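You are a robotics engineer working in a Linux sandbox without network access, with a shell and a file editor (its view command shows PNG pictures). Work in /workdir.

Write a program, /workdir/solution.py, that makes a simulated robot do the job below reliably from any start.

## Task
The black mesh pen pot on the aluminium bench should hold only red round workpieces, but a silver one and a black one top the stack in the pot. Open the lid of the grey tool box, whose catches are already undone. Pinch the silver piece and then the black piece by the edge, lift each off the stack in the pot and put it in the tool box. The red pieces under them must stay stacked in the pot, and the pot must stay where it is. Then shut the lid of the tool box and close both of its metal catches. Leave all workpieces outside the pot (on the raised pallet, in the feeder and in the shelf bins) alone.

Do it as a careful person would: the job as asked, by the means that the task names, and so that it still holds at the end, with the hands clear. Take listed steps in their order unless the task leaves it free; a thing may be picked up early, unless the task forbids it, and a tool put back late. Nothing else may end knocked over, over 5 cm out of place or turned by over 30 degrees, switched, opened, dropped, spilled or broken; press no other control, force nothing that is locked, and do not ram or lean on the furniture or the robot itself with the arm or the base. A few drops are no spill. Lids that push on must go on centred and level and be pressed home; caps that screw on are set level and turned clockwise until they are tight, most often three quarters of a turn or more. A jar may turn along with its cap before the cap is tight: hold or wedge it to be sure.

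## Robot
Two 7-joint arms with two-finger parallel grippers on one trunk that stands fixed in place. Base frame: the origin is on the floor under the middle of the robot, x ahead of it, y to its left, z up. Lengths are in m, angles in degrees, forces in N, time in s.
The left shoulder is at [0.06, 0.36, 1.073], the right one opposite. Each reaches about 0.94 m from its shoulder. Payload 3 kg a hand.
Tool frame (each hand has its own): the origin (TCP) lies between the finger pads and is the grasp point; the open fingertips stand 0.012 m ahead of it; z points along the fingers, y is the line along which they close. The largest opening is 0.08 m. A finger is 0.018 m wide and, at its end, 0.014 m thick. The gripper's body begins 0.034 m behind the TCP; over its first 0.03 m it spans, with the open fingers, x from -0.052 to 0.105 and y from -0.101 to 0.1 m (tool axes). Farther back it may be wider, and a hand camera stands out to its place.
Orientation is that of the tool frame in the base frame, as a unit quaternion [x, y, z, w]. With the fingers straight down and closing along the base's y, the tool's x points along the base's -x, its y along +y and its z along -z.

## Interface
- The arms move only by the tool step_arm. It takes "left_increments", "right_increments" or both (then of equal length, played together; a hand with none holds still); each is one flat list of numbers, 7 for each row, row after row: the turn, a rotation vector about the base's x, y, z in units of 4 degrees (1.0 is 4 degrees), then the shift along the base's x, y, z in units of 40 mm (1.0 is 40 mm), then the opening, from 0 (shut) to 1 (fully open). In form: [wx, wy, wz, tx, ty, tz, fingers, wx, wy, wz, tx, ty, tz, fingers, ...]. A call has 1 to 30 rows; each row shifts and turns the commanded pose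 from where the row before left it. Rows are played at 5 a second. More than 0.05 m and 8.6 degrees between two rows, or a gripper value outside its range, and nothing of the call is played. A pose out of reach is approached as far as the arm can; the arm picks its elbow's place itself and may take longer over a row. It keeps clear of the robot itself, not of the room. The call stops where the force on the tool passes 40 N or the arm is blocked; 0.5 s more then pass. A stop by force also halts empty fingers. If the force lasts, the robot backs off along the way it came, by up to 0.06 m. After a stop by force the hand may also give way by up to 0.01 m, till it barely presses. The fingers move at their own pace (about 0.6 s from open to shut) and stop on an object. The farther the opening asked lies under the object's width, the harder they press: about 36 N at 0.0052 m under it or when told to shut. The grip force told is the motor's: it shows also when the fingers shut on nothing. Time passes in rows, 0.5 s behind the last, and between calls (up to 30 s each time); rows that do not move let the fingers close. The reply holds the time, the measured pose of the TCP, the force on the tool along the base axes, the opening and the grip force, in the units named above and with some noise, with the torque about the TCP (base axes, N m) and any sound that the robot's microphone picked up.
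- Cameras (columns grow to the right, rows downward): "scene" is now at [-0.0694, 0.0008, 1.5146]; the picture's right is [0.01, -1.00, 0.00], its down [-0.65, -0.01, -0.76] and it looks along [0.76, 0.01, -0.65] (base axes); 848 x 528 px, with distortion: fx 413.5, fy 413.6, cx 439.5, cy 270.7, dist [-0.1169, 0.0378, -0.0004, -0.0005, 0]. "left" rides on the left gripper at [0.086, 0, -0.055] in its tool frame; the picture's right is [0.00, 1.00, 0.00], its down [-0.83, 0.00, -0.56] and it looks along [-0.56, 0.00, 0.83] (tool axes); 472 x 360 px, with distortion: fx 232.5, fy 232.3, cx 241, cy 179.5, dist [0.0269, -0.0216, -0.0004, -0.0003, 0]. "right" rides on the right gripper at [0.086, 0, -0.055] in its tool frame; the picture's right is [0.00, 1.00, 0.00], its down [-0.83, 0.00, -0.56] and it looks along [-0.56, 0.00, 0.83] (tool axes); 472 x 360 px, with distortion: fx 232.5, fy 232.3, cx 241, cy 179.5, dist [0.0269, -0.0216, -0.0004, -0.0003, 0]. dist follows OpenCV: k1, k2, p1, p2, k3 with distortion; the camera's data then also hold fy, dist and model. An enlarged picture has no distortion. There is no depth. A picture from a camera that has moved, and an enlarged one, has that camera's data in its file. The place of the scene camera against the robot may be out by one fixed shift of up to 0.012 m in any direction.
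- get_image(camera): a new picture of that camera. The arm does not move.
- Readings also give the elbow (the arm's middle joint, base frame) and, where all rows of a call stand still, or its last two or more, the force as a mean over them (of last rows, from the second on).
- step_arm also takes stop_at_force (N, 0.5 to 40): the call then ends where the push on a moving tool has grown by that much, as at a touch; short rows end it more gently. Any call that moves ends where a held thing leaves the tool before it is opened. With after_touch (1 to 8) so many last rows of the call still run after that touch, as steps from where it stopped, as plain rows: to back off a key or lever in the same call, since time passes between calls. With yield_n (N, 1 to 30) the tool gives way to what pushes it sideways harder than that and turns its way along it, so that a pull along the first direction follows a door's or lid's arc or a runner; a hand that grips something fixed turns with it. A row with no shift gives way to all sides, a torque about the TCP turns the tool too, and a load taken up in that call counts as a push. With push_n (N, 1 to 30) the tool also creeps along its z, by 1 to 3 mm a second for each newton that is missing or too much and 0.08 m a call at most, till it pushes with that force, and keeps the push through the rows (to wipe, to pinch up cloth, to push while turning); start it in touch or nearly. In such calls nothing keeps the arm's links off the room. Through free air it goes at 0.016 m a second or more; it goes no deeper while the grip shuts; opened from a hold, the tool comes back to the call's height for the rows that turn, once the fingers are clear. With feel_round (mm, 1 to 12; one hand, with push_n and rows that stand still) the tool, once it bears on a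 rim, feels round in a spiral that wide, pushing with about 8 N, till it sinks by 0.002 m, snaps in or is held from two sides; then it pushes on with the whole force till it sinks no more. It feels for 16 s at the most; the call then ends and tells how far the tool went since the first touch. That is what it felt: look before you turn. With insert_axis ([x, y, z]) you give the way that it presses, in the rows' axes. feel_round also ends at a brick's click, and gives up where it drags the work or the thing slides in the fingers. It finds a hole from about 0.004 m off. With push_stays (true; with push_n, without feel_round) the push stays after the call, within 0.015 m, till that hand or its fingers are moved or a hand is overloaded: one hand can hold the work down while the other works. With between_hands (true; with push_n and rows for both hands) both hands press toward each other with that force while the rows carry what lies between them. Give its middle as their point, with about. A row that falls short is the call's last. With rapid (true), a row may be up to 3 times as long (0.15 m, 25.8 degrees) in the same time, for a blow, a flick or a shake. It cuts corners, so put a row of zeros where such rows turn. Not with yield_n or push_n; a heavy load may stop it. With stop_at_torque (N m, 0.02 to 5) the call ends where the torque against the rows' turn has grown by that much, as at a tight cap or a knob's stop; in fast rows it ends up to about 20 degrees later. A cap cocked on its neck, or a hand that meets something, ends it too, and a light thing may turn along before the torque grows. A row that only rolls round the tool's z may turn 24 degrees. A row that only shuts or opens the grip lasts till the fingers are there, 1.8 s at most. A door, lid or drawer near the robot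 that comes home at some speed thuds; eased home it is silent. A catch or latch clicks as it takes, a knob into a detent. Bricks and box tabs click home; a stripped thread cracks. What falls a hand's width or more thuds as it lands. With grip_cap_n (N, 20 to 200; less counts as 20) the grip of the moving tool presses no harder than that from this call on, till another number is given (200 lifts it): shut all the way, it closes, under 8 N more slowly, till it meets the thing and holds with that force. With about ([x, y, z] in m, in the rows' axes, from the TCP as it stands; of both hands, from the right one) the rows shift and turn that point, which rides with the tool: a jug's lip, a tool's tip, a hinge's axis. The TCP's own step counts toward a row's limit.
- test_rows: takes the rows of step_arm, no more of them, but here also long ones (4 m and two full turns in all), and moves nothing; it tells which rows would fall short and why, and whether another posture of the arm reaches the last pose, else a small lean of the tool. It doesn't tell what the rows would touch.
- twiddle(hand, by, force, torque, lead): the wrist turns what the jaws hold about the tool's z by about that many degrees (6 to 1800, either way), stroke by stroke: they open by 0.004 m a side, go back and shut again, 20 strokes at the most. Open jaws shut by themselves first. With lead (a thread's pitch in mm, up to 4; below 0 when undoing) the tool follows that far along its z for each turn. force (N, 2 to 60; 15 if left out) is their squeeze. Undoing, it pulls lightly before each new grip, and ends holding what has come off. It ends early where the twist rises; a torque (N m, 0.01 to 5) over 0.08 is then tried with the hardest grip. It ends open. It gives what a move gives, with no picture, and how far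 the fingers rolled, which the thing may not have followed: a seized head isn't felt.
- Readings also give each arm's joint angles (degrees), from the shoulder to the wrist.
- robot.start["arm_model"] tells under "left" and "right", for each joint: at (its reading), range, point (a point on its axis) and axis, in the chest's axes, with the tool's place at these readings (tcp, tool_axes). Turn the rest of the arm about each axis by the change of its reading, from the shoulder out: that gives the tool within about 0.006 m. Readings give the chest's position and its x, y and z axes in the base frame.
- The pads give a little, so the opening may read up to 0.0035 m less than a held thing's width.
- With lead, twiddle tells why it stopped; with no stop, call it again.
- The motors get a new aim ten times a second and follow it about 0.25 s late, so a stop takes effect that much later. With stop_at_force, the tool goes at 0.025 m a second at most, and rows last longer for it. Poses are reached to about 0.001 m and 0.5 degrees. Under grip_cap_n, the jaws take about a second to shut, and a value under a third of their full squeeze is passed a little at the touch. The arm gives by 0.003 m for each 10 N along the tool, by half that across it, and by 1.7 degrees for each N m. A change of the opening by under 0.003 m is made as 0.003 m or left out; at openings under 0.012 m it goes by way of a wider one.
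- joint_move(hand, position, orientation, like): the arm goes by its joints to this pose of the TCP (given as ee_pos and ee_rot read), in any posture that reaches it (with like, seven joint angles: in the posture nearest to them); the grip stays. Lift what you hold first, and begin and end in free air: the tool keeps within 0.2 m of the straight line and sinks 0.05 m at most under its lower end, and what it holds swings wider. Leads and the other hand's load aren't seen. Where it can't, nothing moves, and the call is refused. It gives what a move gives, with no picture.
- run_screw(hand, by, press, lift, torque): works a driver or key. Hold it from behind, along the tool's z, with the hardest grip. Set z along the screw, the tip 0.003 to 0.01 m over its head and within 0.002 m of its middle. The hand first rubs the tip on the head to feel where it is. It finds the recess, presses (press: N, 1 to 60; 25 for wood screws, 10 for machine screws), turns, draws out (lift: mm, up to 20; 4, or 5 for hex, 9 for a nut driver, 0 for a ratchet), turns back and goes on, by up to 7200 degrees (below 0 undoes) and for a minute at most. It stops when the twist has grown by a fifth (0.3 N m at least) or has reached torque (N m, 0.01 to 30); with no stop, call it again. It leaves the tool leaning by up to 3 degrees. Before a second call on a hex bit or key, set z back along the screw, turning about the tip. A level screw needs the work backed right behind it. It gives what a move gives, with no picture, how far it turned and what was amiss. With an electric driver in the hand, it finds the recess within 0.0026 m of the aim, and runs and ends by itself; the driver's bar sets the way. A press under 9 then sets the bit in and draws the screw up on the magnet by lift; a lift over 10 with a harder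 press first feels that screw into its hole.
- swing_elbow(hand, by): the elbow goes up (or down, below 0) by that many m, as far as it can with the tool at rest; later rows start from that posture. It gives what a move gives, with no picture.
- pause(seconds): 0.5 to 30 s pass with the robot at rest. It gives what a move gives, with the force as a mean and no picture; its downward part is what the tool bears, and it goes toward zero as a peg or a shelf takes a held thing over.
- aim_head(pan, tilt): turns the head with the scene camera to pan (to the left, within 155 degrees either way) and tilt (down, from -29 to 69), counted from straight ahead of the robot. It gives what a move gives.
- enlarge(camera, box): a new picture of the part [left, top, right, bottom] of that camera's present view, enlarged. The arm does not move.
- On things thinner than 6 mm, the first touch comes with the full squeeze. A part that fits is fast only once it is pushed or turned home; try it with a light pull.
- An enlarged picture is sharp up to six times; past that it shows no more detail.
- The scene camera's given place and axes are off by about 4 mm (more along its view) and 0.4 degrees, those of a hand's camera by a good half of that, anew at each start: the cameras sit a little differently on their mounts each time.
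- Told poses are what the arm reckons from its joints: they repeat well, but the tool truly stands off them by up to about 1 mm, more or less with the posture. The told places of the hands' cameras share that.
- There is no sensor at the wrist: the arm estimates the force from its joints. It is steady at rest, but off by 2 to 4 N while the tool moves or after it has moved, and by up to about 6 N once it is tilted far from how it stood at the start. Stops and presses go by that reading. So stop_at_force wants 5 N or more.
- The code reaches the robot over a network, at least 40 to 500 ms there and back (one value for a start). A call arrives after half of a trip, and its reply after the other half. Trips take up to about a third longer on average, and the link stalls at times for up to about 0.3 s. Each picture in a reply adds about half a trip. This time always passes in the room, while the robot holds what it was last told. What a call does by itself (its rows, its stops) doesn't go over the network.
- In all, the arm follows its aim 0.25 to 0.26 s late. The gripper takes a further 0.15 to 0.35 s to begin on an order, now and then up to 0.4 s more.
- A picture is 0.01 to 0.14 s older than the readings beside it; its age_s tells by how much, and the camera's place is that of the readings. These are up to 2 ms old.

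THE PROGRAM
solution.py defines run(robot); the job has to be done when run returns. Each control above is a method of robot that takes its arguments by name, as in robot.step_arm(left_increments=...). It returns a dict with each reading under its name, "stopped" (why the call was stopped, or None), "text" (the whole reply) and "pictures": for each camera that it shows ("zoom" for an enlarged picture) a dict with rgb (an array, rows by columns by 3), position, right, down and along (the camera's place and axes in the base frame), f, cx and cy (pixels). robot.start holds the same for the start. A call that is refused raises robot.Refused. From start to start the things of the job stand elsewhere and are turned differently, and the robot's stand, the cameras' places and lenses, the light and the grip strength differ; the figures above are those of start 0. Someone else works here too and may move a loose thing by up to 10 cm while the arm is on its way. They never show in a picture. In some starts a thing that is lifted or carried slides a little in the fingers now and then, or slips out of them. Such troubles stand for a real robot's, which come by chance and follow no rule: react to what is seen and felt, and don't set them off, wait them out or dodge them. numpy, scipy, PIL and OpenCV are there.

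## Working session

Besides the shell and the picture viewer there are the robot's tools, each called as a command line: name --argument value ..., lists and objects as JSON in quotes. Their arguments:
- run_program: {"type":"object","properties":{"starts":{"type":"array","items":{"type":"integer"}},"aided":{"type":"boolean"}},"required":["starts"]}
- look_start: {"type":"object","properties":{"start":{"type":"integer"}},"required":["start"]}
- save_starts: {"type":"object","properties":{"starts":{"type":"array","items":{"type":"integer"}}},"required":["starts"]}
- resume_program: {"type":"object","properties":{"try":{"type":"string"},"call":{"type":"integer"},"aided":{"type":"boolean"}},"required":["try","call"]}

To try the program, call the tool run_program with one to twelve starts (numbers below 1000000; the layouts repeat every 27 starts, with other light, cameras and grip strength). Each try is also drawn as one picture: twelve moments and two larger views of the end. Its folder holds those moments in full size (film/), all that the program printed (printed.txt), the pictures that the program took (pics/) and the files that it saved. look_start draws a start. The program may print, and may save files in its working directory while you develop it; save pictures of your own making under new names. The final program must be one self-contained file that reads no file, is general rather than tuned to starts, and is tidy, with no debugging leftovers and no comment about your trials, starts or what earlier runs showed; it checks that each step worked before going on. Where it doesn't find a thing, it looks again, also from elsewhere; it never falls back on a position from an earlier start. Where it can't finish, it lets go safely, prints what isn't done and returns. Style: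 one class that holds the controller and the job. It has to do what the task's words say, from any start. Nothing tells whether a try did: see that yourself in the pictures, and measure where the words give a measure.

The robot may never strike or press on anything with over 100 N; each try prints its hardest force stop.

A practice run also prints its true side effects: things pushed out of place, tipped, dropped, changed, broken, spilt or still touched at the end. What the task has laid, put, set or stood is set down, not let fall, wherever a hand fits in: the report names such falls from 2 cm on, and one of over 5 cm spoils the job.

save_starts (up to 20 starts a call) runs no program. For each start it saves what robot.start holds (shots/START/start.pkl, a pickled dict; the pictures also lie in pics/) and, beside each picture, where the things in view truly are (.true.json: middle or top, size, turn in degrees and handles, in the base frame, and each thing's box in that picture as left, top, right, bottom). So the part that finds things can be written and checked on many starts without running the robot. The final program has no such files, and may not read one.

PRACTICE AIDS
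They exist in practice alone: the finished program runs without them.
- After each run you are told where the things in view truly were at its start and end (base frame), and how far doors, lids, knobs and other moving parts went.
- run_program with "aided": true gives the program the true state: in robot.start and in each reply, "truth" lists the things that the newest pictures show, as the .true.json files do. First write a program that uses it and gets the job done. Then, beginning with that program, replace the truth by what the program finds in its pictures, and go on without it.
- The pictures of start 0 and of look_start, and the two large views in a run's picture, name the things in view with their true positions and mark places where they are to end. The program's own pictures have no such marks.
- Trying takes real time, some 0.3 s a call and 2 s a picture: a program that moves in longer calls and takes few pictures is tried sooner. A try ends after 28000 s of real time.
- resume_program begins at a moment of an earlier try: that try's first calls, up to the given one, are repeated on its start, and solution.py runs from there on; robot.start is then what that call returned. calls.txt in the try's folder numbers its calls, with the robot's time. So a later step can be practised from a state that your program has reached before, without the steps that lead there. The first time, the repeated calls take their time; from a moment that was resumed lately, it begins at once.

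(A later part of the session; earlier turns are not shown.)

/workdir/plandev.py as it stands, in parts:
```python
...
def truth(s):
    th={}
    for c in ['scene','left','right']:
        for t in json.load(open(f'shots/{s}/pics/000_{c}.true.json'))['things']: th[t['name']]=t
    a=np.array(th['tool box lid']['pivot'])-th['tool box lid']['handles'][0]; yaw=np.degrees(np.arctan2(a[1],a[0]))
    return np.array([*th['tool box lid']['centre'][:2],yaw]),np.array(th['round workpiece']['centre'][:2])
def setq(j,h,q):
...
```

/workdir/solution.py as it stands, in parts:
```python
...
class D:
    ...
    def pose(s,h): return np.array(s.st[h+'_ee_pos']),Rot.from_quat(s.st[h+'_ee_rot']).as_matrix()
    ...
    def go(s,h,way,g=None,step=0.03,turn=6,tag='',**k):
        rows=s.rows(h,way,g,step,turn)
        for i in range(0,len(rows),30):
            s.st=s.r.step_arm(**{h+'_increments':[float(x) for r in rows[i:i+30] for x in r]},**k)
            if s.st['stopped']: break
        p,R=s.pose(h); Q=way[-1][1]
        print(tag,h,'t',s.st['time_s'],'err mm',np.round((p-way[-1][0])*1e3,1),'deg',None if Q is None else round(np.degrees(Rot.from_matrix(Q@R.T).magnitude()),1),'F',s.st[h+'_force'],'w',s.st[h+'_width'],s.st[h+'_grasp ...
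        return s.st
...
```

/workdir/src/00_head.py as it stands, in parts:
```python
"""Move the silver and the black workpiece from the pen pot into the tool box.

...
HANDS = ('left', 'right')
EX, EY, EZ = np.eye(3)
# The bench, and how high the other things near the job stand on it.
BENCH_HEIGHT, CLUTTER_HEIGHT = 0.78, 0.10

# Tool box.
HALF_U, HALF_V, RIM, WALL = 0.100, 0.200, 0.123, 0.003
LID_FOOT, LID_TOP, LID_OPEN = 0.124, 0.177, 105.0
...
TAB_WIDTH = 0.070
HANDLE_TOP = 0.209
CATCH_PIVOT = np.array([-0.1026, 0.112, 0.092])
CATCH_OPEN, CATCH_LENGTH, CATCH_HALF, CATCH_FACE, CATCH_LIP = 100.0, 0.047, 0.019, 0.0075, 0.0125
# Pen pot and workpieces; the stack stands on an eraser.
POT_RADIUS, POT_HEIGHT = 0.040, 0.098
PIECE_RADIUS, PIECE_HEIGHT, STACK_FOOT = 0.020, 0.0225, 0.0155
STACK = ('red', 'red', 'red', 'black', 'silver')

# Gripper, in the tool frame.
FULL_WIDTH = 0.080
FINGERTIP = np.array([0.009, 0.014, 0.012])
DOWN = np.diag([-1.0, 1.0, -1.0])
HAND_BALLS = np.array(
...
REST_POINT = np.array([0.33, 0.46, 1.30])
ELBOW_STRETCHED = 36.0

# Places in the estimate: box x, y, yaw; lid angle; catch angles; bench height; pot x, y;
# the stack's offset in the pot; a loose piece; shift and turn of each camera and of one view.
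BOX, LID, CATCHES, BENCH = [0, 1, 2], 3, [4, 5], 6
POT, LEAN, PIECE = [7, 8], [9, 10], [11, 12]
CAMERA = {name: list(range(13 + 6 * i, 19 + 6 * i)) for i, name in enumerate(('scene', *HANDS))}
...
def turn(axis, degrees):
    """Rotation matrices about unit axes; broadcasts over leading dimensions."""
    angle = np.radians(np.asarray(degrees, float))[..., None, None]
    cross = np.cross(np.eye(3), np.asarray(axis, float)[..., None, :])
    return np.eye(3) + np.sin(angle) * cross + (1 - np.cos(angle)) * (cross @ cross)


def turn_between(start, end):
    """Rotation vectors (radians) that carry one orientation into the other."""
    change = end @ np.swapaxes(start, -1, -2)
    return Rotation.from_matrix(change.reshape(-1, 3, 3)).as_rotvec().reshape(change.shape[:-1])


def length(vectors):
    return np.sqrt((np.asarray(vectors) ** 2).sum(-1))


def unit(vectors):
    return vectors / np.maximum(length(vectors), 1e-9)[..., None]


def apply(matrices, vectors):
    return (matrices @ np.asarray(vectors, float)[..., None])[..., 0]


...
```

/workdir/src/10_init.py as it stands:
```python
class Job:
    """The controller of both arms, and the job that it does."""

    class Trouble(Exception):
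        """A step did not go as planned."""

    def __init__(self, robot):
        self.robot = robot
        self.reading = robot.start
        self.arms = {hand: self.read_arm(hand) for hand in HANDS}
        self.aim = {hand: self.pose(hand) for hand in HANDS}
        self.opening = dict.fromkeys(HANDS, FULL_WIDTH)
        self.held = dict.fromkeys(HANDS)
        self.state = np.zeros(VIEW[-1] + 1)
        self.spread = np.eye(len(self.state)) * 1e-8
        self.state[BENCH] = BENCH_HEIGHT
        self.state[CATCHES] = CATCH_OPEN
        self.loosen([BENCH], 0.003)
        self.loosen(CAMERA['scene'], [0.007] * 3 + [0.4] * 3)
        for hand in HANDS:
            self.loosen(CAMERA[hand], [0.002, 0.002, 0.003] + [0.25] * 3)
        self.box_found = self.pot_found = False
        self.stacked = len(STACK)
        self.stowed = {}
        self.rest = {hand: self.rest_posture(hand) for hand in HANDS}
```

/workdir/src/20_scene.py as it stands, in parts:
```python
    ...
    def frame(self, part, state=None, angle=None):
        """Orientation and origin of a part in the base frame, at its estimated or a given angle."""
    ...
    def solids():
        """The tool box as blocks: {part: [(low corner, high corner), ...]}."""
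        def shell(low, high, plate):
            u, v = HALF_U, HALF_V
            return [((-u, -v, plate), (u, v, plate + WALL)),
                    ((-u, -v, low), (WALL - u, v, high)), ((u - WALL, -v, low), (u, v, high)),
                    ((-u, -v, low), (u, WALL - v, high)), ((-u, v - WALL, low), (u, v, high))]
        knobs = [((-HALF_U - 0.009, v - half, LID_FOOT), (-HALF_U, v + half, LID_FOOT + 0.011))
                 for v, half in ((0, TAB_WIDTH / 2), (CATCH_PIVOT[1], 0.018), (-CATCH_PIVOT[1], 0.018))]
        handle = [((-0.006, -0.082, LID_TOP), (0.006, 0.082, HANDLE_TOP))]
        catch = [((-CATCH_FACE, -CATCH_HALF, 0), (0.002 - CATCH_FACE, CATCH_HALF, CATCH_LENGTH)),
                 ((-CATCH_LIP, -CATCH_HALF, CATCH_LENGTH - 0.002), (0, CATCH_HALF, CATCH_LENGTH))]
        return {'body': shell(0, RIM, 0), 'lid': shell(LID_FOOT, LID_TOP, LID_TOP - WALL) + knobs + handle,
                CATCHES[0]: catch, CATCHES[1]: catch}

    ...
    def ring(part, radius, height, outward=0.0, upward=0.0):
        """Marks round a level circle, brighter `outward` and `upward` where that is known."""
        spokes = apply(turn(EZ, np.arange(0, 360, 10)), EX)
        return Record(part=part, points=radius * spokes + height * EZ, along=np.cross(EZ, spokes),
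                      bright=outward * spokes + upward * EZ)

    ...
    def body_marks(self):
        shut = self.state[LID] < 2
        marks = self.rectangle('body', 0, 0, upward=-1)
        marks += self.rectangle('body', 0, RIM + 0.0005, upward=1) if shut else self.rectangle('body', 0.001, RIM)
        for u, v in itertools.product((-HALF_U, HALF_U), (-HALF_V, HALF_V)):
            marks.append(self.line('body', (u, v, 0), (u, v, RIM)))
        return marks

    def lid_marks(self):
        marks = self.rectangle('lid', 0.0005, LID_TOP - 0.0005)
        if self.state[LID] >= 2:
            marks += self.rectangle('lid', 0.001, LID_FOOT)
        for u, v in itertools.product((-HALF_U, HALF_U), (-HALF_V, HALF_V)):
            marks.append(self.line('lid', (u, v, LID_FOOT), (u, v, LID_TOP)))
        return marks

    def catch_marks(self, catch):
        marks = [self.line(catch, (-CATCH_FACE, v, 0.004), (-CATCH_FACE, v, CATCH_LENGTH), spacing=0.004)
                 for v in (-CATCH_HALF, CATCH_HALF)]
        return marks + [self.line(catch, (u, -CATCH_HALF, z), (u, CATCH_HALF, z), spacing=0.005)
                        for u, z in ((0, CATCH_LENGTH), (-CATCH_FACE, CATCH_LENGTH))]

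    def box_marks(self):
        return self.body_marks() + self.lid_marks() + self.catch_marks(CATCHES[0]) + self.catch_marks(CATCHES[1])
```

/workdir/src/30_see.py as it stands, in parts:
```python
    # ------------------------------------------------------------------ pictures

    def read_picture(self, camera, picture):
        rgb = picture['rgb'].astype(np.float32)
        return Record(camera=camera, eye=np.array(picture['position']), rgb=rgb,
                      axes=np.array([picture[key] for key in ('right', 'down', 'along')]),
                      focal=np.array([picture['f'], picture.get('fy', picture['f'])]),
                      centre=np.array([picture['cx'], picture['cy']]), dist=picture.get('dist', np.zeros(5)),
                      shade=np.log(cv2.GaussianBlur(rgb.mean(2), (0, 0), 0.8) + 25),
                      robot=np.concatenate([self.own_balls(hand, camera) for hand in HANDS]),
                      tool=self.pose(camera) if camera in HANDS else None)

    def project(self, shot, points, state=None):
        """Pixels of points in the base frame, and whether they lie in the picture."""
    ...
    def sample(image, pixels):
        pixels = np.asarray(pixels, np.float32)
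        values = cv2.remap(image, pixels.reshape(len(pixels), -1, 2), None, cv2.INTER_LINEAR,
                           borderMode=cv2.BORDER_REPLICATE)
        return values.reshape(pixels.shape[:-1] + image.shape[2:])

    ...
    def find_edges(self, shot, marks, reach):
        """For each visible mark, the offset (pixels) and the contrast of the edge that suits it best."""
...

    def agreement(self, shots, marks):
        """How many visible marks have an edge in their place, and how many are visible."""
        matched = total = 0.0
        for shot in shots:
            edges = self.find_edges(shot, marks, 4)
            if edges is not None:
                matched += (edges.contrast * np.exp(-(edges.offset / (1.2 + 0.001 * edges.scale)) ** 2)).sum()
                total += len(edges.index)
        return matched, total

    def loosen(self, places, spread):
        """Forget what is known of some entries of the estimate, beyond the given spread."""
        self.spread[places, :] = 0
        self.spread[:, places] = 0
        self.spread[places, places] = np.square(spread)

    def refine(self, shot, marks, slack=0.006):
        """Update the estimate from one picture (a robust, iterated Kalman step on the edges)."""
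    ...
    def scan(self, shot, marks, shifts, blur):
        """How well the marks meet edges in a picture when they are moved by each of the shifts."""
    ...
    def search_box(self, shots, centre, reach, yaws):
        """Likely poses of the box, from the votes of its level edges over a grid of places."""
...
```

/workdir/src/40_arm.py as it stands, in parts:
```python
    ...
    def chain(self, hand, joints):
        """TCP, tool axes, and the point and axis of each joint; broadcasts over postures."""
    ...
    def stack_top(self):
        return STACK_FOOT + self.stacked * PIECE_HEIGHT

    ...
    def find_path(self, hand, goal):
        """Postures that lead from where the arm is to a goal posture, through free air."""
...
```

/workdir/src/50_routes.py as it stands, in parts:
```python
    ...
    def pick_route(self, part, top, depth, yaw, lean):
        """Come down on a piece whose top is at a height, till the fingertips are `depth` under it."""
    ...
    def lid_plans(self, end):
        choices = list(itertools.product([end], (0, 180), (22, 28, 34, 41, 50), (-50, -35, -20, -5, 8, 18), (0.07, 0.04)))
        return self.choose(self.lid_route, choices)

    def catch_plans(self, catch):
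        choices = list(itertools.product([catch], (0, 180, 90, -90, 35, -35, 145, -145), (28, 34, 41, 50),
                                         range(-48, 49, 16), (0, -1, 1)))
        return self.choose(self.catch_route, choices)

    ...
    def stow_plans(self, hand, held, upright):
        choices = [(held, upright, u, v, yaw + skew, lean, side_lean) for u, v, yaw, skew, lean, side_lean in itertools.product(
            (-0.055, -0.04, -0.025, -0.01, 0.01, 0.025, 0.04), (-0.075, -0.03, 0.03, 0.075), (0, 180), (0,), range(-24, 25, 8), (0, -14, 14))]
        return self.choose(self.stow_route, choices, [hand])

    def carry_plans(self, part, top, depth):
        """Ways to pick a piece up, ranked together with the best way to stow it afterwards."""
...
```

View /workdir/v/m.png

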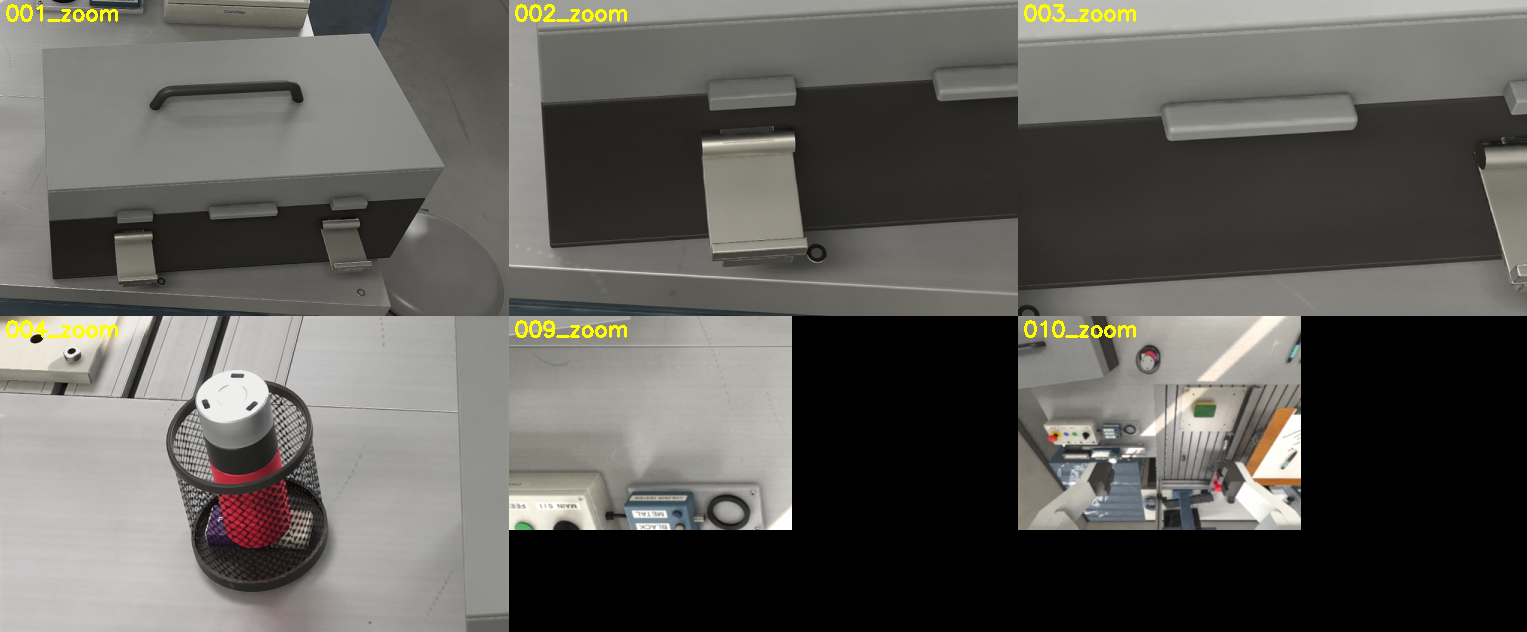

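View /workdir/v/m2.png

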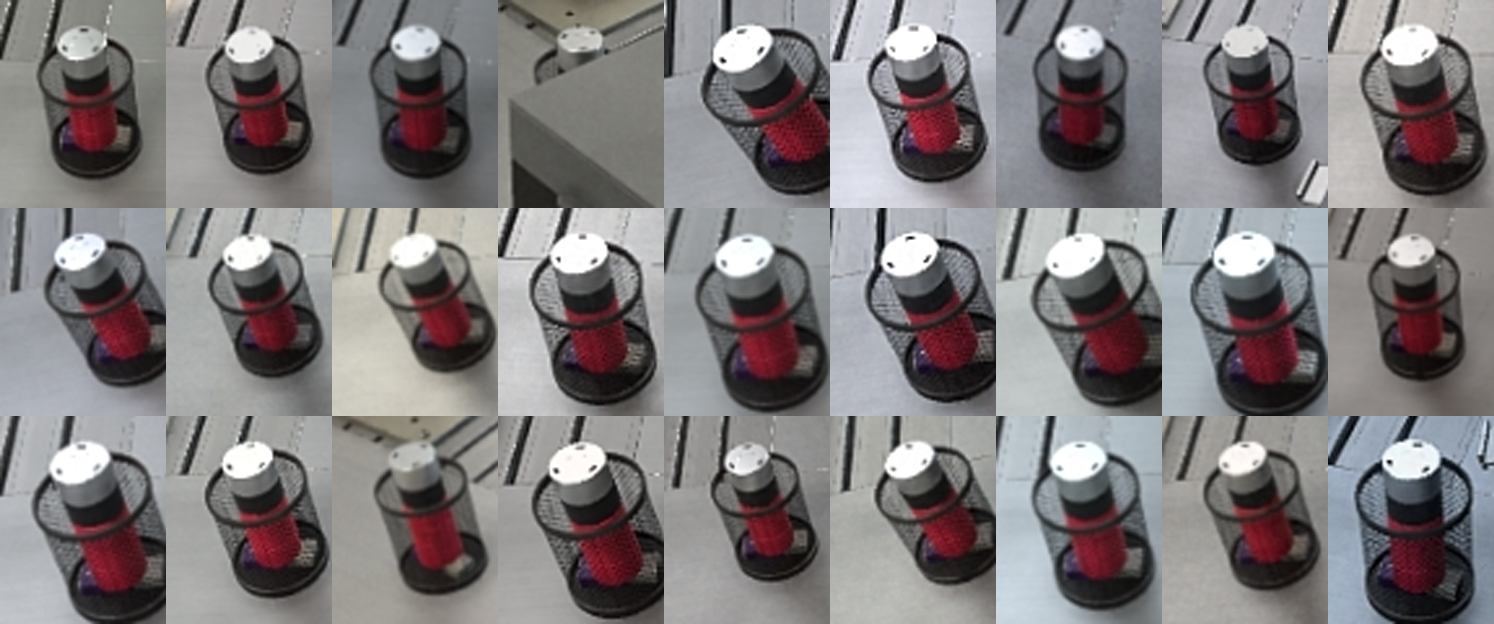

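```bash
cd /workdir; python3 - <<'E'
p='/workdir/src/20_scene.py'; s=open(p).read()
a=s.index("    def box_marks")
s=s[:a]+'''    def tab_marks(self):
        marks, front, top = [], -HALF_U - 0.009, LID_FOOT + 0.010
        for middle, half in LID_KNOBS:
            marks.append(self.line('lid', (front, middle - half, LID_FOOT + 0.001), (front, middle + half, LID_FOOT + 0.001), spacing=0.006))
            for v in (middle - half, middle + half):
                marks += [self.line('lid', (front, v, LID_FOOT), (front, v, top)), self.line('lid', (front, v, top), (-HALF_U, v, top))]
        return marks

    def front_marks(self, shot):
        return self.tab_marks() + self.catch_marks(CATCHES[0]) + self.catch_marks(CATCHES[1])

    def box_marks(self, shot):
        return self.body_marks() + self.lid_marks() + self.front_marks(shot)

    def pot_marks(self, shot):
        """The pot's wire rim and foot, and the outline of the stack, as a camera sees them."""
        eye = shot.eye - self.frame('pot')[1]
        marks = [self.ring('pot', POT_RADIUS, 0.001, outward=1)]
        for side in (-1, 1):
            rim = self.ring('pot', POT_RADIUS - WIRE, POT_HEIGHT - WIRE)
            rim.bright = side * unit(np.cross(rim.along, eye - rim.points))
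            rim.points = rim.points + WIRE * rim.bright
            marks.append(rim)
        near = marks[0].bright @ unit(eye * [1, 1, 0]) > -0.1
        marks[0] = Record(part='pot', points=marks[0].points[near], along=marks[0].along[near], bright=marks[0].bright[near])
        return marks + self.piece_marks('stack', eye, self.stack_top(), STACK[self.stacked - 1])

    def piece_marks(self, part, eye, top, colour):
        """The outline of an upright piece, seen from a place in its part's frame."""
        marks = [self.ring(part, PIECE_RADIUS - 0.0003, top - 0.0003, outward={'silver': -1, 'black': 1}.get(colour, 0)),
                 self.ring(part, PIECE_RADIUS, top - PIECE_HEIGHT)]
        grazing = np.degrees(np.arccos(min(PIECE_RADIUS / length(eye[:2]), 1)))
        for edge in PIECE_RADIUS * apply(turn(EZ, [-grazing, grazing]), unit(eye * [1, 1, 0])):
            marks.append(self.line(part, edge + (top - PIECE_HEIGHT) * EZ, edge + top * EZ, spacing=0.004))
        return marks

    def finger_marks(self, shot):
        """The edges of the fingertips, which tie a hand's camera to its tool."""
        marks = []
        for side in (-1, 1):
            for start, end, bright in FINGER_EDGES:
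                ends = (np.array([start, end]) + shot.width / 2 * EY) * [1, side, 1]
                marks.append(self.line('tool', *ends, np.multiply(bright, [1, side, 1]), spacing=0.0015))
        return marks

'''
s=s.replace("for v, half in ((0, TAB_WIDTH / 2), (CATCH_PIVOT[1], 0.018), (-CATCH_PIVOT[1], 0.018))]","for v, half in LID_KNOBS]")
open(p,'w').write(s)

p='/workdir/src/00_head.py'; s=open(p).read()
s=s.replace("HANDLE_TOP = 0.209\n","LID_KNOBS = ((0, TAB_WIDTH / 2), (0.112, 0.018), (-0.112, 0.018))\nHANDLE_TOP = 0.209\n")
s=s.replace("POT_RADIUS, POT_HEIGHT = 0.040, 0.098","POT_RADIUS, POT_HEIGHT, WIRE = 0.040, 0.098, 0.0018")
s=s.replace("STACK = ('red', 'red', 'red', 'black', 'silver')\n","STACK = ('red', 'red', 'red', 'black', 'silver')\nGRIP_DEPTH = {'silver': 0.014, 'black': 0.0065}\n")
s=s.replace("DOWN = np.diag","""FINGER_EDGES = (((0.0088, 0.0093, -0.005), (0.0088, 0.0091, 0.011), EY),
                ((0.008, 0.0074, -0.006), (-0.008, 0.0074, -0.006), EY),
                ((0.0088, 0.001, 0.0098), (0.0088, 0.008, 0.0098), EZ),
                ((-0.0088, 0.001, -0.005), (-0.0088, 0.007, -0.005), -EZ))
DOWN = np.diag""")
s=s.replace("ELBOW_STRETCHED = 36.0\n","ELBOW_STRETCHED = 36.0\nROW_TIME, ROW_SHIFT, ROW_TURN, MOST_ROWS = 0.2, 0.04, 4.0, 30\n")
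open(p,'w').write(s)

p='/workdir/src/10_init.py'; s=open(p).read()
s=s.replace("        self.aim = {hand: self.pose(hand) for hand in HANDS}\n","        self.way_out = dict.fromkeys(HANDS)\n")
open(p,'w').write(s)

p='/workdir/src/30_see.py'; s=open(p).read()
s=s.replace("tool=self.pose(camera) if camera in HANDS else None)","tool=self.pose(camera) if camera in HANDS else None, width=self.reading.get(camera + '_width'))")
a=s.index("    def agreement"); b=s.index("    def loosen")
s=s[:a]+'''    def agreement(self, shots, outline):
        """How many marks of `outline(shot)` have an edge in their place, and how many are visible."""
        matched = total = 0.0
        for shot in shots:
            edges = self.find_edges(shot, outline(shot), 4)
            if edges is not None:
                matched += (edges.contrast * np.exp(-(edges.offset / (1.2 + 0.001 * edges.scale)) ** 2)).sum()
                total += len(edges.index)
        return matched, total

'''+s[b:]
open(p,'w').write(s)
E
cat > src/60_move.py <<'E'
    # ------------------------------------------------------------------ motion

    def command(self, control, **arguments):
        """Call a control of the robot that gives readings; tell whether it ran to its end."""
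        try:
            self.reading = getattr(self.robot, control)(**arguments)
        except self.robot.Refused as refusal:
            raise self.Trouble(f'{control} was refused: {refusal}') from None
        return not self.reading['stopped']

    def follow(self, hand, points, axes, speed=0.1, **options):
        """Lead the tool through poses at a speed (m/s); tell whether it went without a stop."""
        point, tool = self.pose(hand)
        rows = []
        for next_point, next_tool in zip(points, axes):
            shift, spin = next_point - point, np.degrees(turn_between(tool, next_tool))
            count = int(max(length(shift) / (speed * ROW_TIME), length(spin) / ROW_TURN)) + 1
            rows += [[*spin / count / ROW_TURN, *shift / count / ROW_SHIFT, self.opening[hand] / FULL_WIDTH]] * count
            point, tool = next_point, next_tool
        return all(self.command('step_arm', **{hand + '_increments': chunk.ravel().tolist()}, **options)
                   for chunk in np.array_split(np.array(rows), (len(rows) - 1) // MOST_ROWS + 1))

    def move(self, hand, points, axes, speed=0.1, **options):
        """Lead the tool through poses and make sure that it arrives."""
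        if not self.follow(hand, points, axes, speed, **options):
            raise self.Trouble(f'the {hand} hand was stopped: {self.reading["stopped"]}')
        point, tool = self.pose(hand)
        if length(points[-1] - point) > 0.007 or length(turn_between(tool, axes[-1])) > np.radians(4):
            raise self.Trouble(f'the {hand} hand fell short of its aim')

    def settle(self, hand, point, axes):
        """Take out what is left of the error in the tool's place."""
        for _ in range(2):
            if length(point - self.pose(hand)[0]) > 0.0007:
                self.move(hand, [point], [axes])

    def grip(self, hand, opening, **options):
        """Move the fingers, and give the width that they then have."""
        self.opening[hand] = opening
        self.command('step_arm', **{hand + '_increments': [0.0] * 6 + [opening / FULL_WIDTH]}, **options)
        return self.reading[hand + '_width']

    def travel(self, hand, goal):
        """Bring an arm to a posture through free air."""
        path = self.find_path(hand, goal)
        self.way_out[hand] = None
        for start, end in zip(path, path[1:]):
            count = int(np.abs((end - start) * [1, 1, 1, 1, 1, 1, 0.5]).max() / 35) + 1
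            for joints in np.linspace(start, end, count + 1)[1:]:
                point, axes = self.chain(hand, joints)[:2]
                if not self.command('joint_move', hand=hand, position=point.tolist(), like=joints.tolist(),
                                    orientation=Rotation.from_matrix(axes).as_quat().tolist()):
                    raise self.Trouble(f'the {hand} arm was stopped: {self.reading["stopped"]}')
                self.check_hold(hand)

    def park(self, hand):
        if np.abs(self.joints(hand) - self.rest[hand]).max() > 8:
            self.travel(hand, self.rest[hand])

    def check_hold(self, hand):
        if self.held[hand] is not None and abs(self.reading[hand + '_width'] - 2 * PIECE_RADIUS) > 0.006:
            self.held[hand] = None
            raise self.Trouble('the piece is not between the fingers')

E
cat > src/70_look.py <<'E'
    # ------------------------------------------------------------------ finding things

    def look(self, *cameras):
        return [self.read_picture(camera, self.robot.get_image(camera=camera)['pictures'][camera]) for camera in cameras]

    def calibrate(self, shot):
        """Find how a hand's camera sits on its mount, from the fingers in its picture."""
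        marks = self.finger_marks(shot)
        shifts = np.array(list(itertools.product(np.linspace(-0.006, 0.006, 13), repeat=3))) * [1, 1, 1.3]
        self.state[CAMERA[shot.camera][:3]] = -shifts[np.argmax(self.scan(shot, marks, shifts @ shot.axes, 1.0))]
        self.refine(shot, marks, 0.001)

    def fit(self, shots, outline, slack):
        """Fit an outline to pictures; give the share of its marks that then agree with them."""
        for shot in shots:
            self.refine(shot, outline(shot), slack)
        matched, total = self.agreement(shots, outline)
        return matched / (total + 10)

    def best_guess(self, places, guesses, spread, judge):
        """Keep, of some guesses at entries of the estimate, the one that `judge()` rates best."""
        before, results = (self.state, self.spread), []
        for guess in guesses:
            self.state, self.spread = before[0].copy(), before[1].copy()
            self.state[places] = guess
            self.loosen(places, spread)
            results.append((judge(), self.state, self.spread))
        rating, self.state, self.spread = max(results, key=lambda result: result[0], default=(0, *before))
        return rating

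    def find_box(self, shots):
        """Search the bench for the box; tell whether it was found."""
        def judge():
            share = self.fit(shots, self.box_marks, 0.012)
            matched, total = self.agreement(shots, self.front_marks)
            return share + 0.2 * (matched - 0.55 * total) / (total + 30)

        self.box_found = True
        poses = self.search_box(shots[:1], WORK_MIDDLE, WORK_REACH, np.arange(0, 180, 3.0))
        guesses = [pose + [0, 0, flip] for pose in poses for flip in (0, 180)]
        self.box_found = self.best_guess(BOX, guesses, [0.02, 0.02, 4], judge) > 0.6
        return self.box_found

    def find_pot(self, shots):
        """Search the bench for a column of red pieces with the pot's outline round it."""
        ticks = np.arange(-WORK_REACH, WORK_REACH, 0.003)
        grid = np.array(list(itertools.product(WORK_MIDDLE[0] + ticks, WORK_MIDDLE[1] + ticks, [self.state[BENCH]])))
        guesses = []
        self.pot_found = True
        for shot in shots:
            surface = grid + PIECE_RADIUS * unit((shot.eye - grid) * [1, 1, 0])
            red = cv2.GaussianBlur(shot.red, (0, 0), 1.0)
            places = np.ones(len(grid), bool)
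            for height in (0.04, 0.055, 0.075):
                pixels, inside = self.project(shot, surface + height * EZ)
                places &= inside & (self.sample(red, pixels.reshape(len(ticks), -1, 2)).ravel() > 0.12)
            if places.any():
                self.state[POT] = np.median(grid[places, :2], axis=0)
                shifts = grid[places] - self.frame('pot')[1]
                guesses.append(grid[places][np.argmax(self.scan(shot, self.pot_marks(shot), shifts, 1.0)), :2])
        self.pot_found = self.best_guess(POT, guesses, 0.01, lambda: self.fit(shots, self.pot_marks, 0.008)) > 0.55
        return self.pot_found

    def survey(self):
        """With both arms out of the way, find the box and the pot."""
        for hand in HANDS:
            self.park(hand)
        shots = self.look('scene', *HANDS)
        if not self.find_box(shots):
            raise self.Trouble('the tool box was not found')
        if not self.find_pot(shots):
            raise self.Trouble('the pen pot was not found')

    def watch_box(self, hand):
        """Fit the box from close by."""
        self.loosen(BOX, [0.004, 0.004, 1.0])
        if self.fit(self.look(hand), self.box_marks, 0.008) < 0.5:
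            raise self.Trouble('the tool box is not as it was')

    def watch_pot(self, hand):
        """Fit the pot and the stack from close by."""
        self.loosen(POT, 0.004)
        self.loosen(LEAN, 0.002)
        if self.fit(self.look(hand), self.pot_marks, 0.006) < 0.5:
            raise self.Trouble('the pen pot is not as it was')

E
cat > src/80_job.py <<'E'
    # ------------------------------------------------------------------ the job

    def approach(self, plans, route, watch):
        """Bring a hand to the start of the best planned route; give the hand and the route as seen from there."""
        if not plans:
            raise self.Trouble('no arm can do this here')
        plan = plans[0]
        hand = plan.hand
        self.park(HANDS[hand == 'left'])
        self.travel(hand, plan.path[0])
        watch(hand)
        way = route(*plan.choice)
        if length(way.points[0] - self.pose(hand)[0]) > 0.03:
            raise self.Trouble('something has been moved')
        if self.held[hand] is None and self.opening[hand] != way.opening:
            self.grip(hand, way.opening, grip_cap_n=200)
        self.way_out[hand] = way.points[0], way.axes[0]
        return plan, way

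    def swing_lid(self, end):
        plan, way = self.approach(self.lid_plans(end), self.lid_route, self.watch_box)
        hand = plan.hand
        self.move(hand, way.points[:1], way.axes[:1])
        self.move(hand, way.points[1:2], way.axes[1:2], stop_at_force=10)
        self.settle(hand, way.points[1], way.axes[1])
        if abs(self.grip(hand, 0, grip_cap_n=25) - TAB_WIDTH) > 0.005:
            raise self.Trouble('the fingers missed the tab of the lid')
        self.move(hand, way.points[2:-2], way.axes[2:-2], speed=0.08)
        self.move(hand, way.points[-2:-1], way.axes[-2:-1], speed=0.03)
        if abs(self.reading[hand + '_width'] - TAB_WIDTH) > 0.005:
            raise self.Trouble('the lid slipped from the fingers')
        self.grip(hand, FULL_WIDTH)
        self.move(hand, way.points[-1:], way.axes[-1:])
        self.state[LID] = LID_OPEN if end > LID_OPEN / 2 else 0
        self.watch_box(hand)

    def close_catch(self, catch):
        plan, way = self.approach(self.catch_plans(catch), self.catch_route, self.watch_box)
        hand = plan.hand
        self.move(hand, way.points[:2], way.axes[:2])
        self.move(hand, way.points[2:3], way.axes[2:3], stop_at_force=10)
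        self.follow(hand, way.points[3:-1], way.axes[3:-1], stop_at_force=12)
        self.move(hand, way.points[-1:], way.axes[-1:])
        self.state[catch] = 0
        self.watch_box(hand)

    def take_piece(self, colour):
        plans = self.carry_plans('stack', self.stack_top(), GRIP_DEPTH[colour])
        plan, way = self.approach(plans, self.pick_route, self.watch_pot)
        hand = plan.hand
        self.move(hand, way.points[:2], way.axes[:2])
        self.watch_pot(hand)
        way = self.pick_route(*plan.choice)
        self.move(hand, way.points[1:3], way.axes[1:3], stop_at_force=8)
        self.settle(hand, way.points[2], way.axes[2])
        self.grip(hand, 0, grip_cap_n=200)
        self.held[hand] = way.held
        self.check_hold(hand)
        self.move(hand, way.points[3:], way.axes[3:], speed=0.05)
        self.check_hold(hand)
        self.stacked -= 1
        self.watch_pot(hand)
        return hand, way.upright

    def stow_piece(self, colour, hand, upright):
        plan, way = self.approach(self.stow_plans(hand, self.held[hand], upright), self.stow_route, self.watch_box)
        self.move(hand, way.points[:-1], way.axes[:-1], speed=0.06)
        self.check_hold(hand)
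        self.follow(hand, way.points[-1:] - 0.004 * EZ, way.axes[-1:], speed=0.012, stop_at_force=6)
        if self.pose(hand)[0][2] > way.points[-1][2] + 0.012:
            raise self.Trouble('the hand met something in the box')
        self.grip(hand, way.opening)
        self.held[hand] = None
        self.move(hand, way.points[-2::-1], way.axes[-2::-1])
        self.stowed[colour] = way.middle
        self.watch_box(hand)

    def work(self):
        for hand in HANDS:
            self.calibrate(self.read_picture(hand, self.reading['pictures'][hand]))
        self.command('aim_head', pan=0, tilt=48)
        self.survey()
        self.swing_lid(LID_OPEN - 1)
        for colour in ('silver', 'black'):
            self.stow_piece(colour, *self.take_piece(colour))
        self.swing_lid(0)
        for catch in CATCHES:
            self.close_catch(catch)
        for hand in HANDS:
            self.park(hand)


def run(robot):
    Job(robot).work()
E
python3 - <<'E'
p='/workdir/src/00_head.py'; s=open(p).read()
s=s.replace("BENCH_HEIGHT, CLUTTER_HEIGHT = 0.78, 0.10\n","BENCH_HEIGHT, CLUTTER_HEIGHT = 0.78, 0.10\nWORK_MIDDLE, WORK_REACH = (0.6, 0.0), 0.45\n")
open(p,'w').write(s)
p='/workdir/src/30_see.py'; s=open(p).read()
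s=s.replace("                      robot=np.conc","                      red=(rgb[..., 0] - rgb[..., 1:].max(2)) / (rgb.sum(2) + 30),\n                      robot=np.conc")
open(p,'w').write(s)
E
cat > dev_tail.py <<'E'


import pickle, time, traceback
OVERRIDE = True


class Tap:
    """Development only: records every call and reply."""
    def __init__(s, robot):
        s.r, s.start, s.Refused, s.log, s.truth, s.n = robot, robot.start, robot.Refused, [], {}, 0
        s.note(robot.start)
    def note(s, reply):
        T = reply.get('truth')
        if T is not None:
            T = T['things'] if isinstance(T, dict) else T
            s.pieces = [t for t in T if t['name'] == 'round workpiece']
            s.truth.update({t['name']: t for t in T})
    def __getattr__(s, name):
        def call(**k):
            s.n += 1
            try:
                reply = getattr(s.r, name)(**k)
            except s.Refused as e:
                print('   REFUSED', s.n, name, e); raise
            s.note(reply); s.last = reply
            odd = [l for l in reply['text'].split('\n') if l and not l.startswith(('time_s', 'left_', 'right_', 'chest', 'head pan'))] if name in ('step_arm', 'joint_move', 'pause') else []
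            if odd: print('   #%d %s t=%.1f' % (s.n, name, reply['time_s']), ' / '.join(odd)[:300])
            return reply
        return call


class Dev(Job):
    def true_box(s):
        T = s.robot.truth
        if 'tool box lid' not in T: return None
        lid = T['tool box lid']; a = np.array(lid['axis'], float); piv = np.array(lid['pivot'])
        yaw = np.degrees(np.arctan2(-a[0], a[1]))
        if 'tool box' in T:
            yaw = (yaw + (T['tool box']['yaw'] - yaw + 45) % 90 - 45 + yaw) / 2
        u = turn(EZ, yaw)[:2, 0]; c = piv[:2] - 0.104 * u
        if 'tool box' in T: c = (c + np.array(T['tool box']['centre'][:2]) + 0.002 * u) / 2
        return np.array([*c, yaw])
    def report(s, tag, pot=False):
        tb = s.true_box() if s.aided else None; T = s.robot.truth
        line = '%s #%d t=%.0f share %.2f' % (tag, s.robot.n, s.reading['time_s'], s.share)
        if tb is not None and tag != 'pot':
            e = np.append(s.state[BOX[:2]] - tb[:2], 0) @ turn(EZ, tb[2])
            line += ' box err uv %s yaw %.2f' % (np.round(e[:2] * 1e3, 1), (s.state[2] - tb[2] + 180) % 360 - 180)
            line += ' lid %s catches %s' % (T['tool box lid'].get('now'), [T.get('tool box %s catch' % h, {}).get('now') for h in HANDS])
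            if OVERRIDE: s.state[BOX] = tb; s.box_found = True
        elif tag != 'pot': line += ' box %s lid %.0f' % (np.round(s.state[BOX], 3), s.state[LID])
        if pot and s.aided:
            P = [t for t in s.robot.pieces if t['centre'][2] > 0.80 and t['centre'][2] < 0.92]
            held = [s.pose(h)[0] for h in HANDS if s.held[h] is not None]
            P = [t for t in P if not held or length(np.array(t['centre']) - held[0]) > 0.03]
            if P:
                top = max(P, key=lambda t: t['centre'][2])
                line += ' stack err %s lean %s topz %.3f' % (np.round((s.frame('stack')[1][:2] - top['centre'][:2]) * 1e3, 1), np.round(s.state[LEAN] * 1e3, 1), top['centre'][2])
                if OVERRIDE: s.state[POT] = top['centre'][:2]; s.state[LEAN] = 0; s.pot_found = True
        elif pot: line += ' pot %s lean %s n %d' % (np.round(s.state[POT], 3), np.round(s.state[LEAN] * 1e3, 1), s.stacked)
        line += ' bench %.1f' % ((s.state[BENCH] - 0.78) * 1e3)
        if OVERRIDE and s.aided: s.state[BENCH] = 0.78
        print(line)
    def fit(s, *a):
        s.share = super().fit(*a); return s.share
    def look(s, *cameras):
        shots = []
        for c in cameras:
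            r = s.robot.get_image(camera=c)
            s.looks.append(dict(camera=c, n=s.robot.n, tag=s.tag, picture=r['pictures'][c], truth=r.get('truth'), state=s.state.copy(), spread=s.spread.copy(), stacked=s.stacked,
                                held=dict(s.held), stowed=dict(s.stowed), reading={k: v for k, v in s.reading.items() if k not in ('pictures', 'truth', 'text')}))
            shots.append(s.read_picture(c, r['pictures'][c]))
        return shots
    def wrap(s, tag, f, a, pot):
        s.tag = tag
        try: r = f(*a)
        except s.Trouble as t:
            print('  look trouble:', t); r = None
            if not (OVERRIDE and s.aided):
                s.report(tag, pot); raise
        s.report(tag, pot); return r
    def survey(s, *a): return s.wrap('survey', super().survey, a, True)
    def watch_box(s, *a): return s.wrap('box', super().watch_box, a, False)
    def watch_pot(s, *a): return s.wrap('pot', super().watch_pot, a, True)
    def approach(s, plans, route, *a):
        if plans:
            p = plans[0]; print('PLAN', route.__name__, p.hand, 'cost %.1f' % p.cost, [round(c, 3) for c in p.choice if np.isscalar(c) and not isinstance(c, str)], np.round(p.info).astype(int).tolist() if hasattr(p, 'info') else '')
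        return super().approach(plans, route, *a)
    def grip(s, hand, opening, **k):
        w = super().grip(hand, opening, **k); print('  grip #%d' % s.robot.n, opening, '->', w, s.reading[hand + '_grasp_force'], 'at', s.reading[hand + '_ee_pos'], 'F', s.reading[hand + '_force']); return w
    def travel(s, hand, goal):
        super().travel(hand, goal); d = np.abs(s.joints(hand) - goal).max()
        if d > 3: print('  travel posture off by %.1f' % d, np.round(s.joints(hand) - goal))


def run(robot):
    job = Dev(Tap(robot)); job.looks = []; job.aided = 'truth' in robot.start; job.share = 0; job.tag = ''
    start = dict(robot.start)
    try:
        job.work()
    except Exception:
        print(traceback.format_exc()[-900:])
    print('END t=%.0f calls %d cpu %.0f' % (job.reading['time_s'], job.robot.n, time.process_time()))
    pickle.dump(dict(start=start, looks=job.looks), open('looks.pkl', 'wb'))
E
cat > build.sh <<'E'
#!/bin/bash
# build.sh [dev|real|final]
cd /workdir; cat src/[0-9]*.py > solution.py
[ "$1" = dev ] && cat dev_tail.py >> solution.py
[ "$1" = real ] && sed 's/^OVERRIDE = True/OVERRIDE = False/' dev_tail.py >> solution.py
python3 -c "import ast;ast.parse(open('/workdir/solution.py').read())" && wc -l solution.py
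E
chmod +x build.sh; ./build.sh dev
cat > survdev.py <<'E'
from plandev import *
for s in map(int,sys.argv[1:] or range(27)):
    d=pickle.load(open(f'shots/{s}/start.pkl','rb')); j=Job(Record(start=d)); tb,tp=truth(s); t=time.time()
    shots=[j.read_picture(c,d['pictures'][c]) for c in CAMERA]
    for sh in shots[1:]: j.calibrate(sh)
    fb=j.find_box(shots); a=j.agreement(shots,j.box_marks); f=j.agreement(shots,j.front_marks); t1=time.time()-t
    fp=j.find_pot(shots); b=j.agreement(shots,j.pot_marks)
    print(s,'%.1f %.1f'%(t1,time.time()-t),fb,np.round([*((j.state[:2]-tb[:2])*1e3),(j.state[2]-tb[2]+180)%360-180],1),'%.2f front %d/%d'%(a[0]/a[1],*f),fp,np.round((j.state[POT]-tp)*1e3,1),'%d/%d'%b,'bench %.1f'%((j.state[BENCH]-.78)*1e3),flush=True)
E
export OMP_NUM_THREADS=1; (python3 survdev.py $(seq 0 13) > v/p1.txt 2>&1 &  python3 survdev.py $(seq 14 26) > v/p2.txt 2>&1; wait); cat v/p1.txt v/p2.txt
```

```text
1156 solution.py
0 5.3 6.1 True [-0.6  1.1 -0.2] 0.82 front 175/230 True [-1.5 -1.5] 264/328 bench 0.2
1 5.1 5.8 True [0.1 0.3 0. ] 0.87 front 97/125 True [-3.3 -0.8] 240/310 bench 1.2
2 4.9 5.7 True [-3.3  1.6  0. ] 0.85 front 86/113 True [-2.8 -0.6] 245/309 bench -0.1
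3 5.0 5.4 True [ 0.8 -1.7 -0. ] 0.82 front 197/279 True [-3.6 -0.7] 248/329 bench 0.9
4 5.1 5.9 True [ 1.7 -1.  -0.1] 0.84 front 110/139 True [-1.5 -1.3] 247/308 bench 1.7
5 5.4 6.2 True [17.1  1.5  0.2] 0.71 front 51/133 False [-1.4  0.3] 186/352 bench -0.3
6 5.2 6.1 True [ 0.7 -2.4  0.2] 0.83 front 92/122 True [ 0.7 -1. ] 188/248 bench 1.2
7 5.2 6.1 True [ 0.3 -1.4 -0.1] 0.84 front 134/177 True [-0.  -0.2] 360/466 bench 1.2
8 5.1 5.8 True [-1.2 -3.5 -0.2] 0.87 front 26/48 True [-0.2 -2.3] 149/174 bench -0.1
9 5.2 6.1 True [-1.7 -1.9  0.2] 0.83 front 108/157 True [-0.3 -1.3] 358/460 bench 0.8
10 5.3 6.1 True [ 0.   3.7 -0.3] 0.81 front 139/194 True [-1.5  1.2] 186/237 bench -0.1
11 5.1 6.0 True [ 1.4 -1.6  0.3] 0.82 front 144/197 True [-1.3 -1.3] 264/321 bench 1.1
12 5.2 6.0 True [-1.2  1.2 -0.1] 0.88 front 83/113 True [-0.8 -1.7] 271/320 bench 1.9
13 5.2 5.8 True [-1.6 -2.6 -0. ] 0.87 front 191/258 True [-2.8 -1.5] 270/319 bench 1.4
14 5.2 6.0 True [ 0.7  0.9 -0. ] 0.83 front 196/271 True [-2.1 -1.1] 260/323 bench 1.6
15 5.1 5.9 True [-2.9  1.7 -0.1] 0.86 front 82/113 True [-2.1 -0.4] 255/309 bench 1.2
16 4.8 5.7 True [-2.3  1.   0.1] 0.87 front 49/71 True [-1.8 -0.7] 242/310 bench 1.7
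17 5.0 5.8 True [-0.8 -2.4 -0.3] 0.82 front 115/175 True [ 0.6 -0.5] 242/315 bench 0.8
18 5.2 6.1 True [-1.3 -1.5 -0.1] 0.77 front 112/160 True [-1.8  0.1] 347/458 bench -0.3
19 5.1 5.9 True [-0.8  1.3 -0.1] 0.88 front 78/113 True [-1.6 -1.6] 244/307 bench 0.8
20 5.2 5.9 False [ 13.7  -4.  179.5] 0.31 front 24/335 False [ 7.3 -2.9] 255/519 bench 0.7
21 5.1 6.0 True [-0.3  0.4  0. ] 0.79 front 256/365 True [-2.8 -1.6] 332/421 bench 1.0
22 5.5 6.4 True [-1.3  1.3 -0.2] 0.81 front 143/190 True [-3.1 -1. ] 244/307 bench 0.9
23 5.2 6.0 True [ 2.3  1.  -0.4] 0.79 front 155/233 True [0.6 0.1] 239/308 bench 0.3
24 5.2 6.0 True [2.2 0.2 0.4] 0.82 front 150/213 True [-0.9 -1.1] 244/305 bench 1.6
25 5.2 6.0 True [ 1.   1.  -0.1] 0.81 front 180/252 True [-0.8  0.5] 242/305 bench 0.1
26 5.2 6.0 True [-1.  -2.4 -0. ] 0.84 front 155/200 True [-1.9 -0.8] 356/449 bench 0.9
```

run_program --starts '[23]' --aided true

```text
start 23: the program ran to its end; ended at 170 s after 99 calls; force stops 0; side effects: none; picture: runs/009_start23/film.png
truly, at the start (base frame, m): tool box lid middle [0.564, -0.088, 0.946], turned to -0.0 degrees (shut 0.0, open 105.0); round workpiece middle [0.53, 0.21, 0.897], turned -90.0 degrees; tool box middle [0.562, -0.089, 0.841], turned 25.0 degrees; round workpiece middle [0.53, 0.21, 0.874], turned -90.0 degrees; tool box left catch middle [0.399, -0.043, 0.861], turned to 100.0 degrees (shut 0.0, open 100.0); tool box right catch middle [0.495, -0.245, 0.861], turned to 100.0 degrees (shut 0.0, open 100.0); round workpiece middle [0.53, 0.21, 0.852], turned -90.0 degrees
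truly, at the end (base frame, m): tool box lid middle [0.565, -0.086, 0.946], turned to -0.0 degrees (shut 0.0, open 105.0); tool box middle [0.563, -0.087, 0.841], turned 25.0 degrees; tool box left catch middle [0.418, -0.032, 0.901], turned to 0.0 degrees (shut 0.0, open 100.0); tool box right catch middle [0.514, -0.234, 0.901], turned to 0.0 degrees (shut 0.0, open 100.0); round workpiece middle [0.53, 0.21, 0.852], turned -90.0 degrees
truly, parts that move: tool box lid turns from 0 (shut) to 105 (open) degrees: -0 at the start, -0 to 105 on the way, -0 at the end; tool box left catch turns from 0 (shut) to 100 (open) degrees: 100 at the start, -0 to 100 on the way, 0 at the end; tool box right catch turns from 0 (shut) to 100 (open) degrees: 100 at the start, -0 to 100 on the way, 0 at the end; main switch turns from 0 (shut) to 90 (open) degrees: 0 at the start, 0 to 0 on the way, 0 at the end; FEED key slides from 0 (shut) to 2 (open) mm: -0 at the start, -0 to -0 on the way, -0 at the end; TEST key slides from 0 (shut) to 2 (open) mm: -0 at the start, -0 to -0 on the way, -0 at the end; emergency stop button slides from 0 (shut) to 6 (open) mm: 0 at the start, 0 to 0 on the way, 0 at the end; top bench drawer unit drawer slides from 0 (shut) to 455 (open) mm: 0 at the start, 0 to 0 on the way, 0 at the end
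0]
  grip #69 0.08 -> 0.0799 0.1 at [0.7004, -0.023, 1.1534] F [-0.7, -0.7, -0.9]
   #70 step_arm t=116.4 left joints allow a turn about the tool's z of: [90.0, -250.0]
   #71 step_arm t=118.7 left joints allow a turn about the tool's z of: [90.0, -250.0]
   #72 step_arm t=119.6 left joints allow a turn about the tool's z of: [90.0, -250.0]
   #73 step_arm t=121.3 left joints allow a turn about the tool's z of: [90.0, -250.0]
  grip #73 0 -> 0.0698 24.0 at [0.7055, -0.0204, 1.1136] F [1.1, 1.3, 0.4]
   #74 step_arm t=127.4 left joints allow a turn about the tool's z of: [140.0, -190.0]
   #75 step_arm t=129.5 left joints allow a turn about the tool's z of: [150.0, -240.0] / heard: thud
   #76 step_arm t=131.5 left joints allow a turn about the tool's z of: [150.0, -240.0]
  grip #76 0.08 -> 0.0799 0.0 at [0.4587, -0.1365, 0.911] F [-0.2, 1.0, 1.4]
   #77 step_arm t=132.6 left joints allow a turn about the tool's z of: [150.0, -240.0]
box #78 t=133 share 0.64 box err uv [ 0.3 -0.9] yaw -0.02 lid -0.0 catches [100.0, 100.0] bench 0.0
PLAN catch_route left cost 3.1 [4, 180, 50, -16, 0] [20, 109, 99, 35]
box #81 t=137 share 0.68 box err uv [ 0.1 -1.4] yaw -0.02 lid -0.0 catches [100.0, 100.0] bench 0.0
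   #82 step_arm t=138.6 left joints allow a turn about the tool's z of: [190.0, -130.0]
  grip #82 0.0 -> 0.0 17.0 at [0.3081, -0.0536, 0.8788] F [-0.3, -0.1, 2.6]
   #83 step_arm t=140.0 left joints allow a turn about the tool's z of: [190.0, -130.0]
   #84 step_arm t=142.3 left joints allow a turn about the tool's z of: [200.0, -120.0]
   #85 step_arm t=146.7 left joints allow a turn about the tool's z of: [180.0, -140.0] / heard: click
   #86 step_arm t=147.9 left joints allow a turn about the tool's z of: [180.0, -140.0]
box #87 t=148 share 0.72 box err uv [ 0.2 -0.9] yaw -0.18 lid -0.0 catches [0.0, 100.0] bench -0.1
PLAN catch_route left cost 3.8 [5, 145, 34, 0, 0] [10, 97, 59, 42]
box #90 t=152 share 0.64 box err uv [-0.2  1.3] yaw 0.17 lid -0.0 catches [0.0, 100.0] bench -0.0
   #91 step_arm t=154.3 left joints allow a turn about the tool's z of: [180.0, -150.0]
   #92 step_arm t=156.6 left joints allow a turn about the tool's z of: [180.0, -150.0]
   #93 step_arm t=161.1 left joints allow a turn about the tool's z of: [180.0, -160.0] / heard: click
   #94 step_arm t=162.3 left joints allow a turn about the tool's z of: [180.0, -160.0]
box #95 t=162 share 0.73 box err uv [0.4 0.8] yaw 0.05 lid -0.0 catches [0.0, 0.0] bench -0.0
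END t=170 calls 99 cpu 15
```

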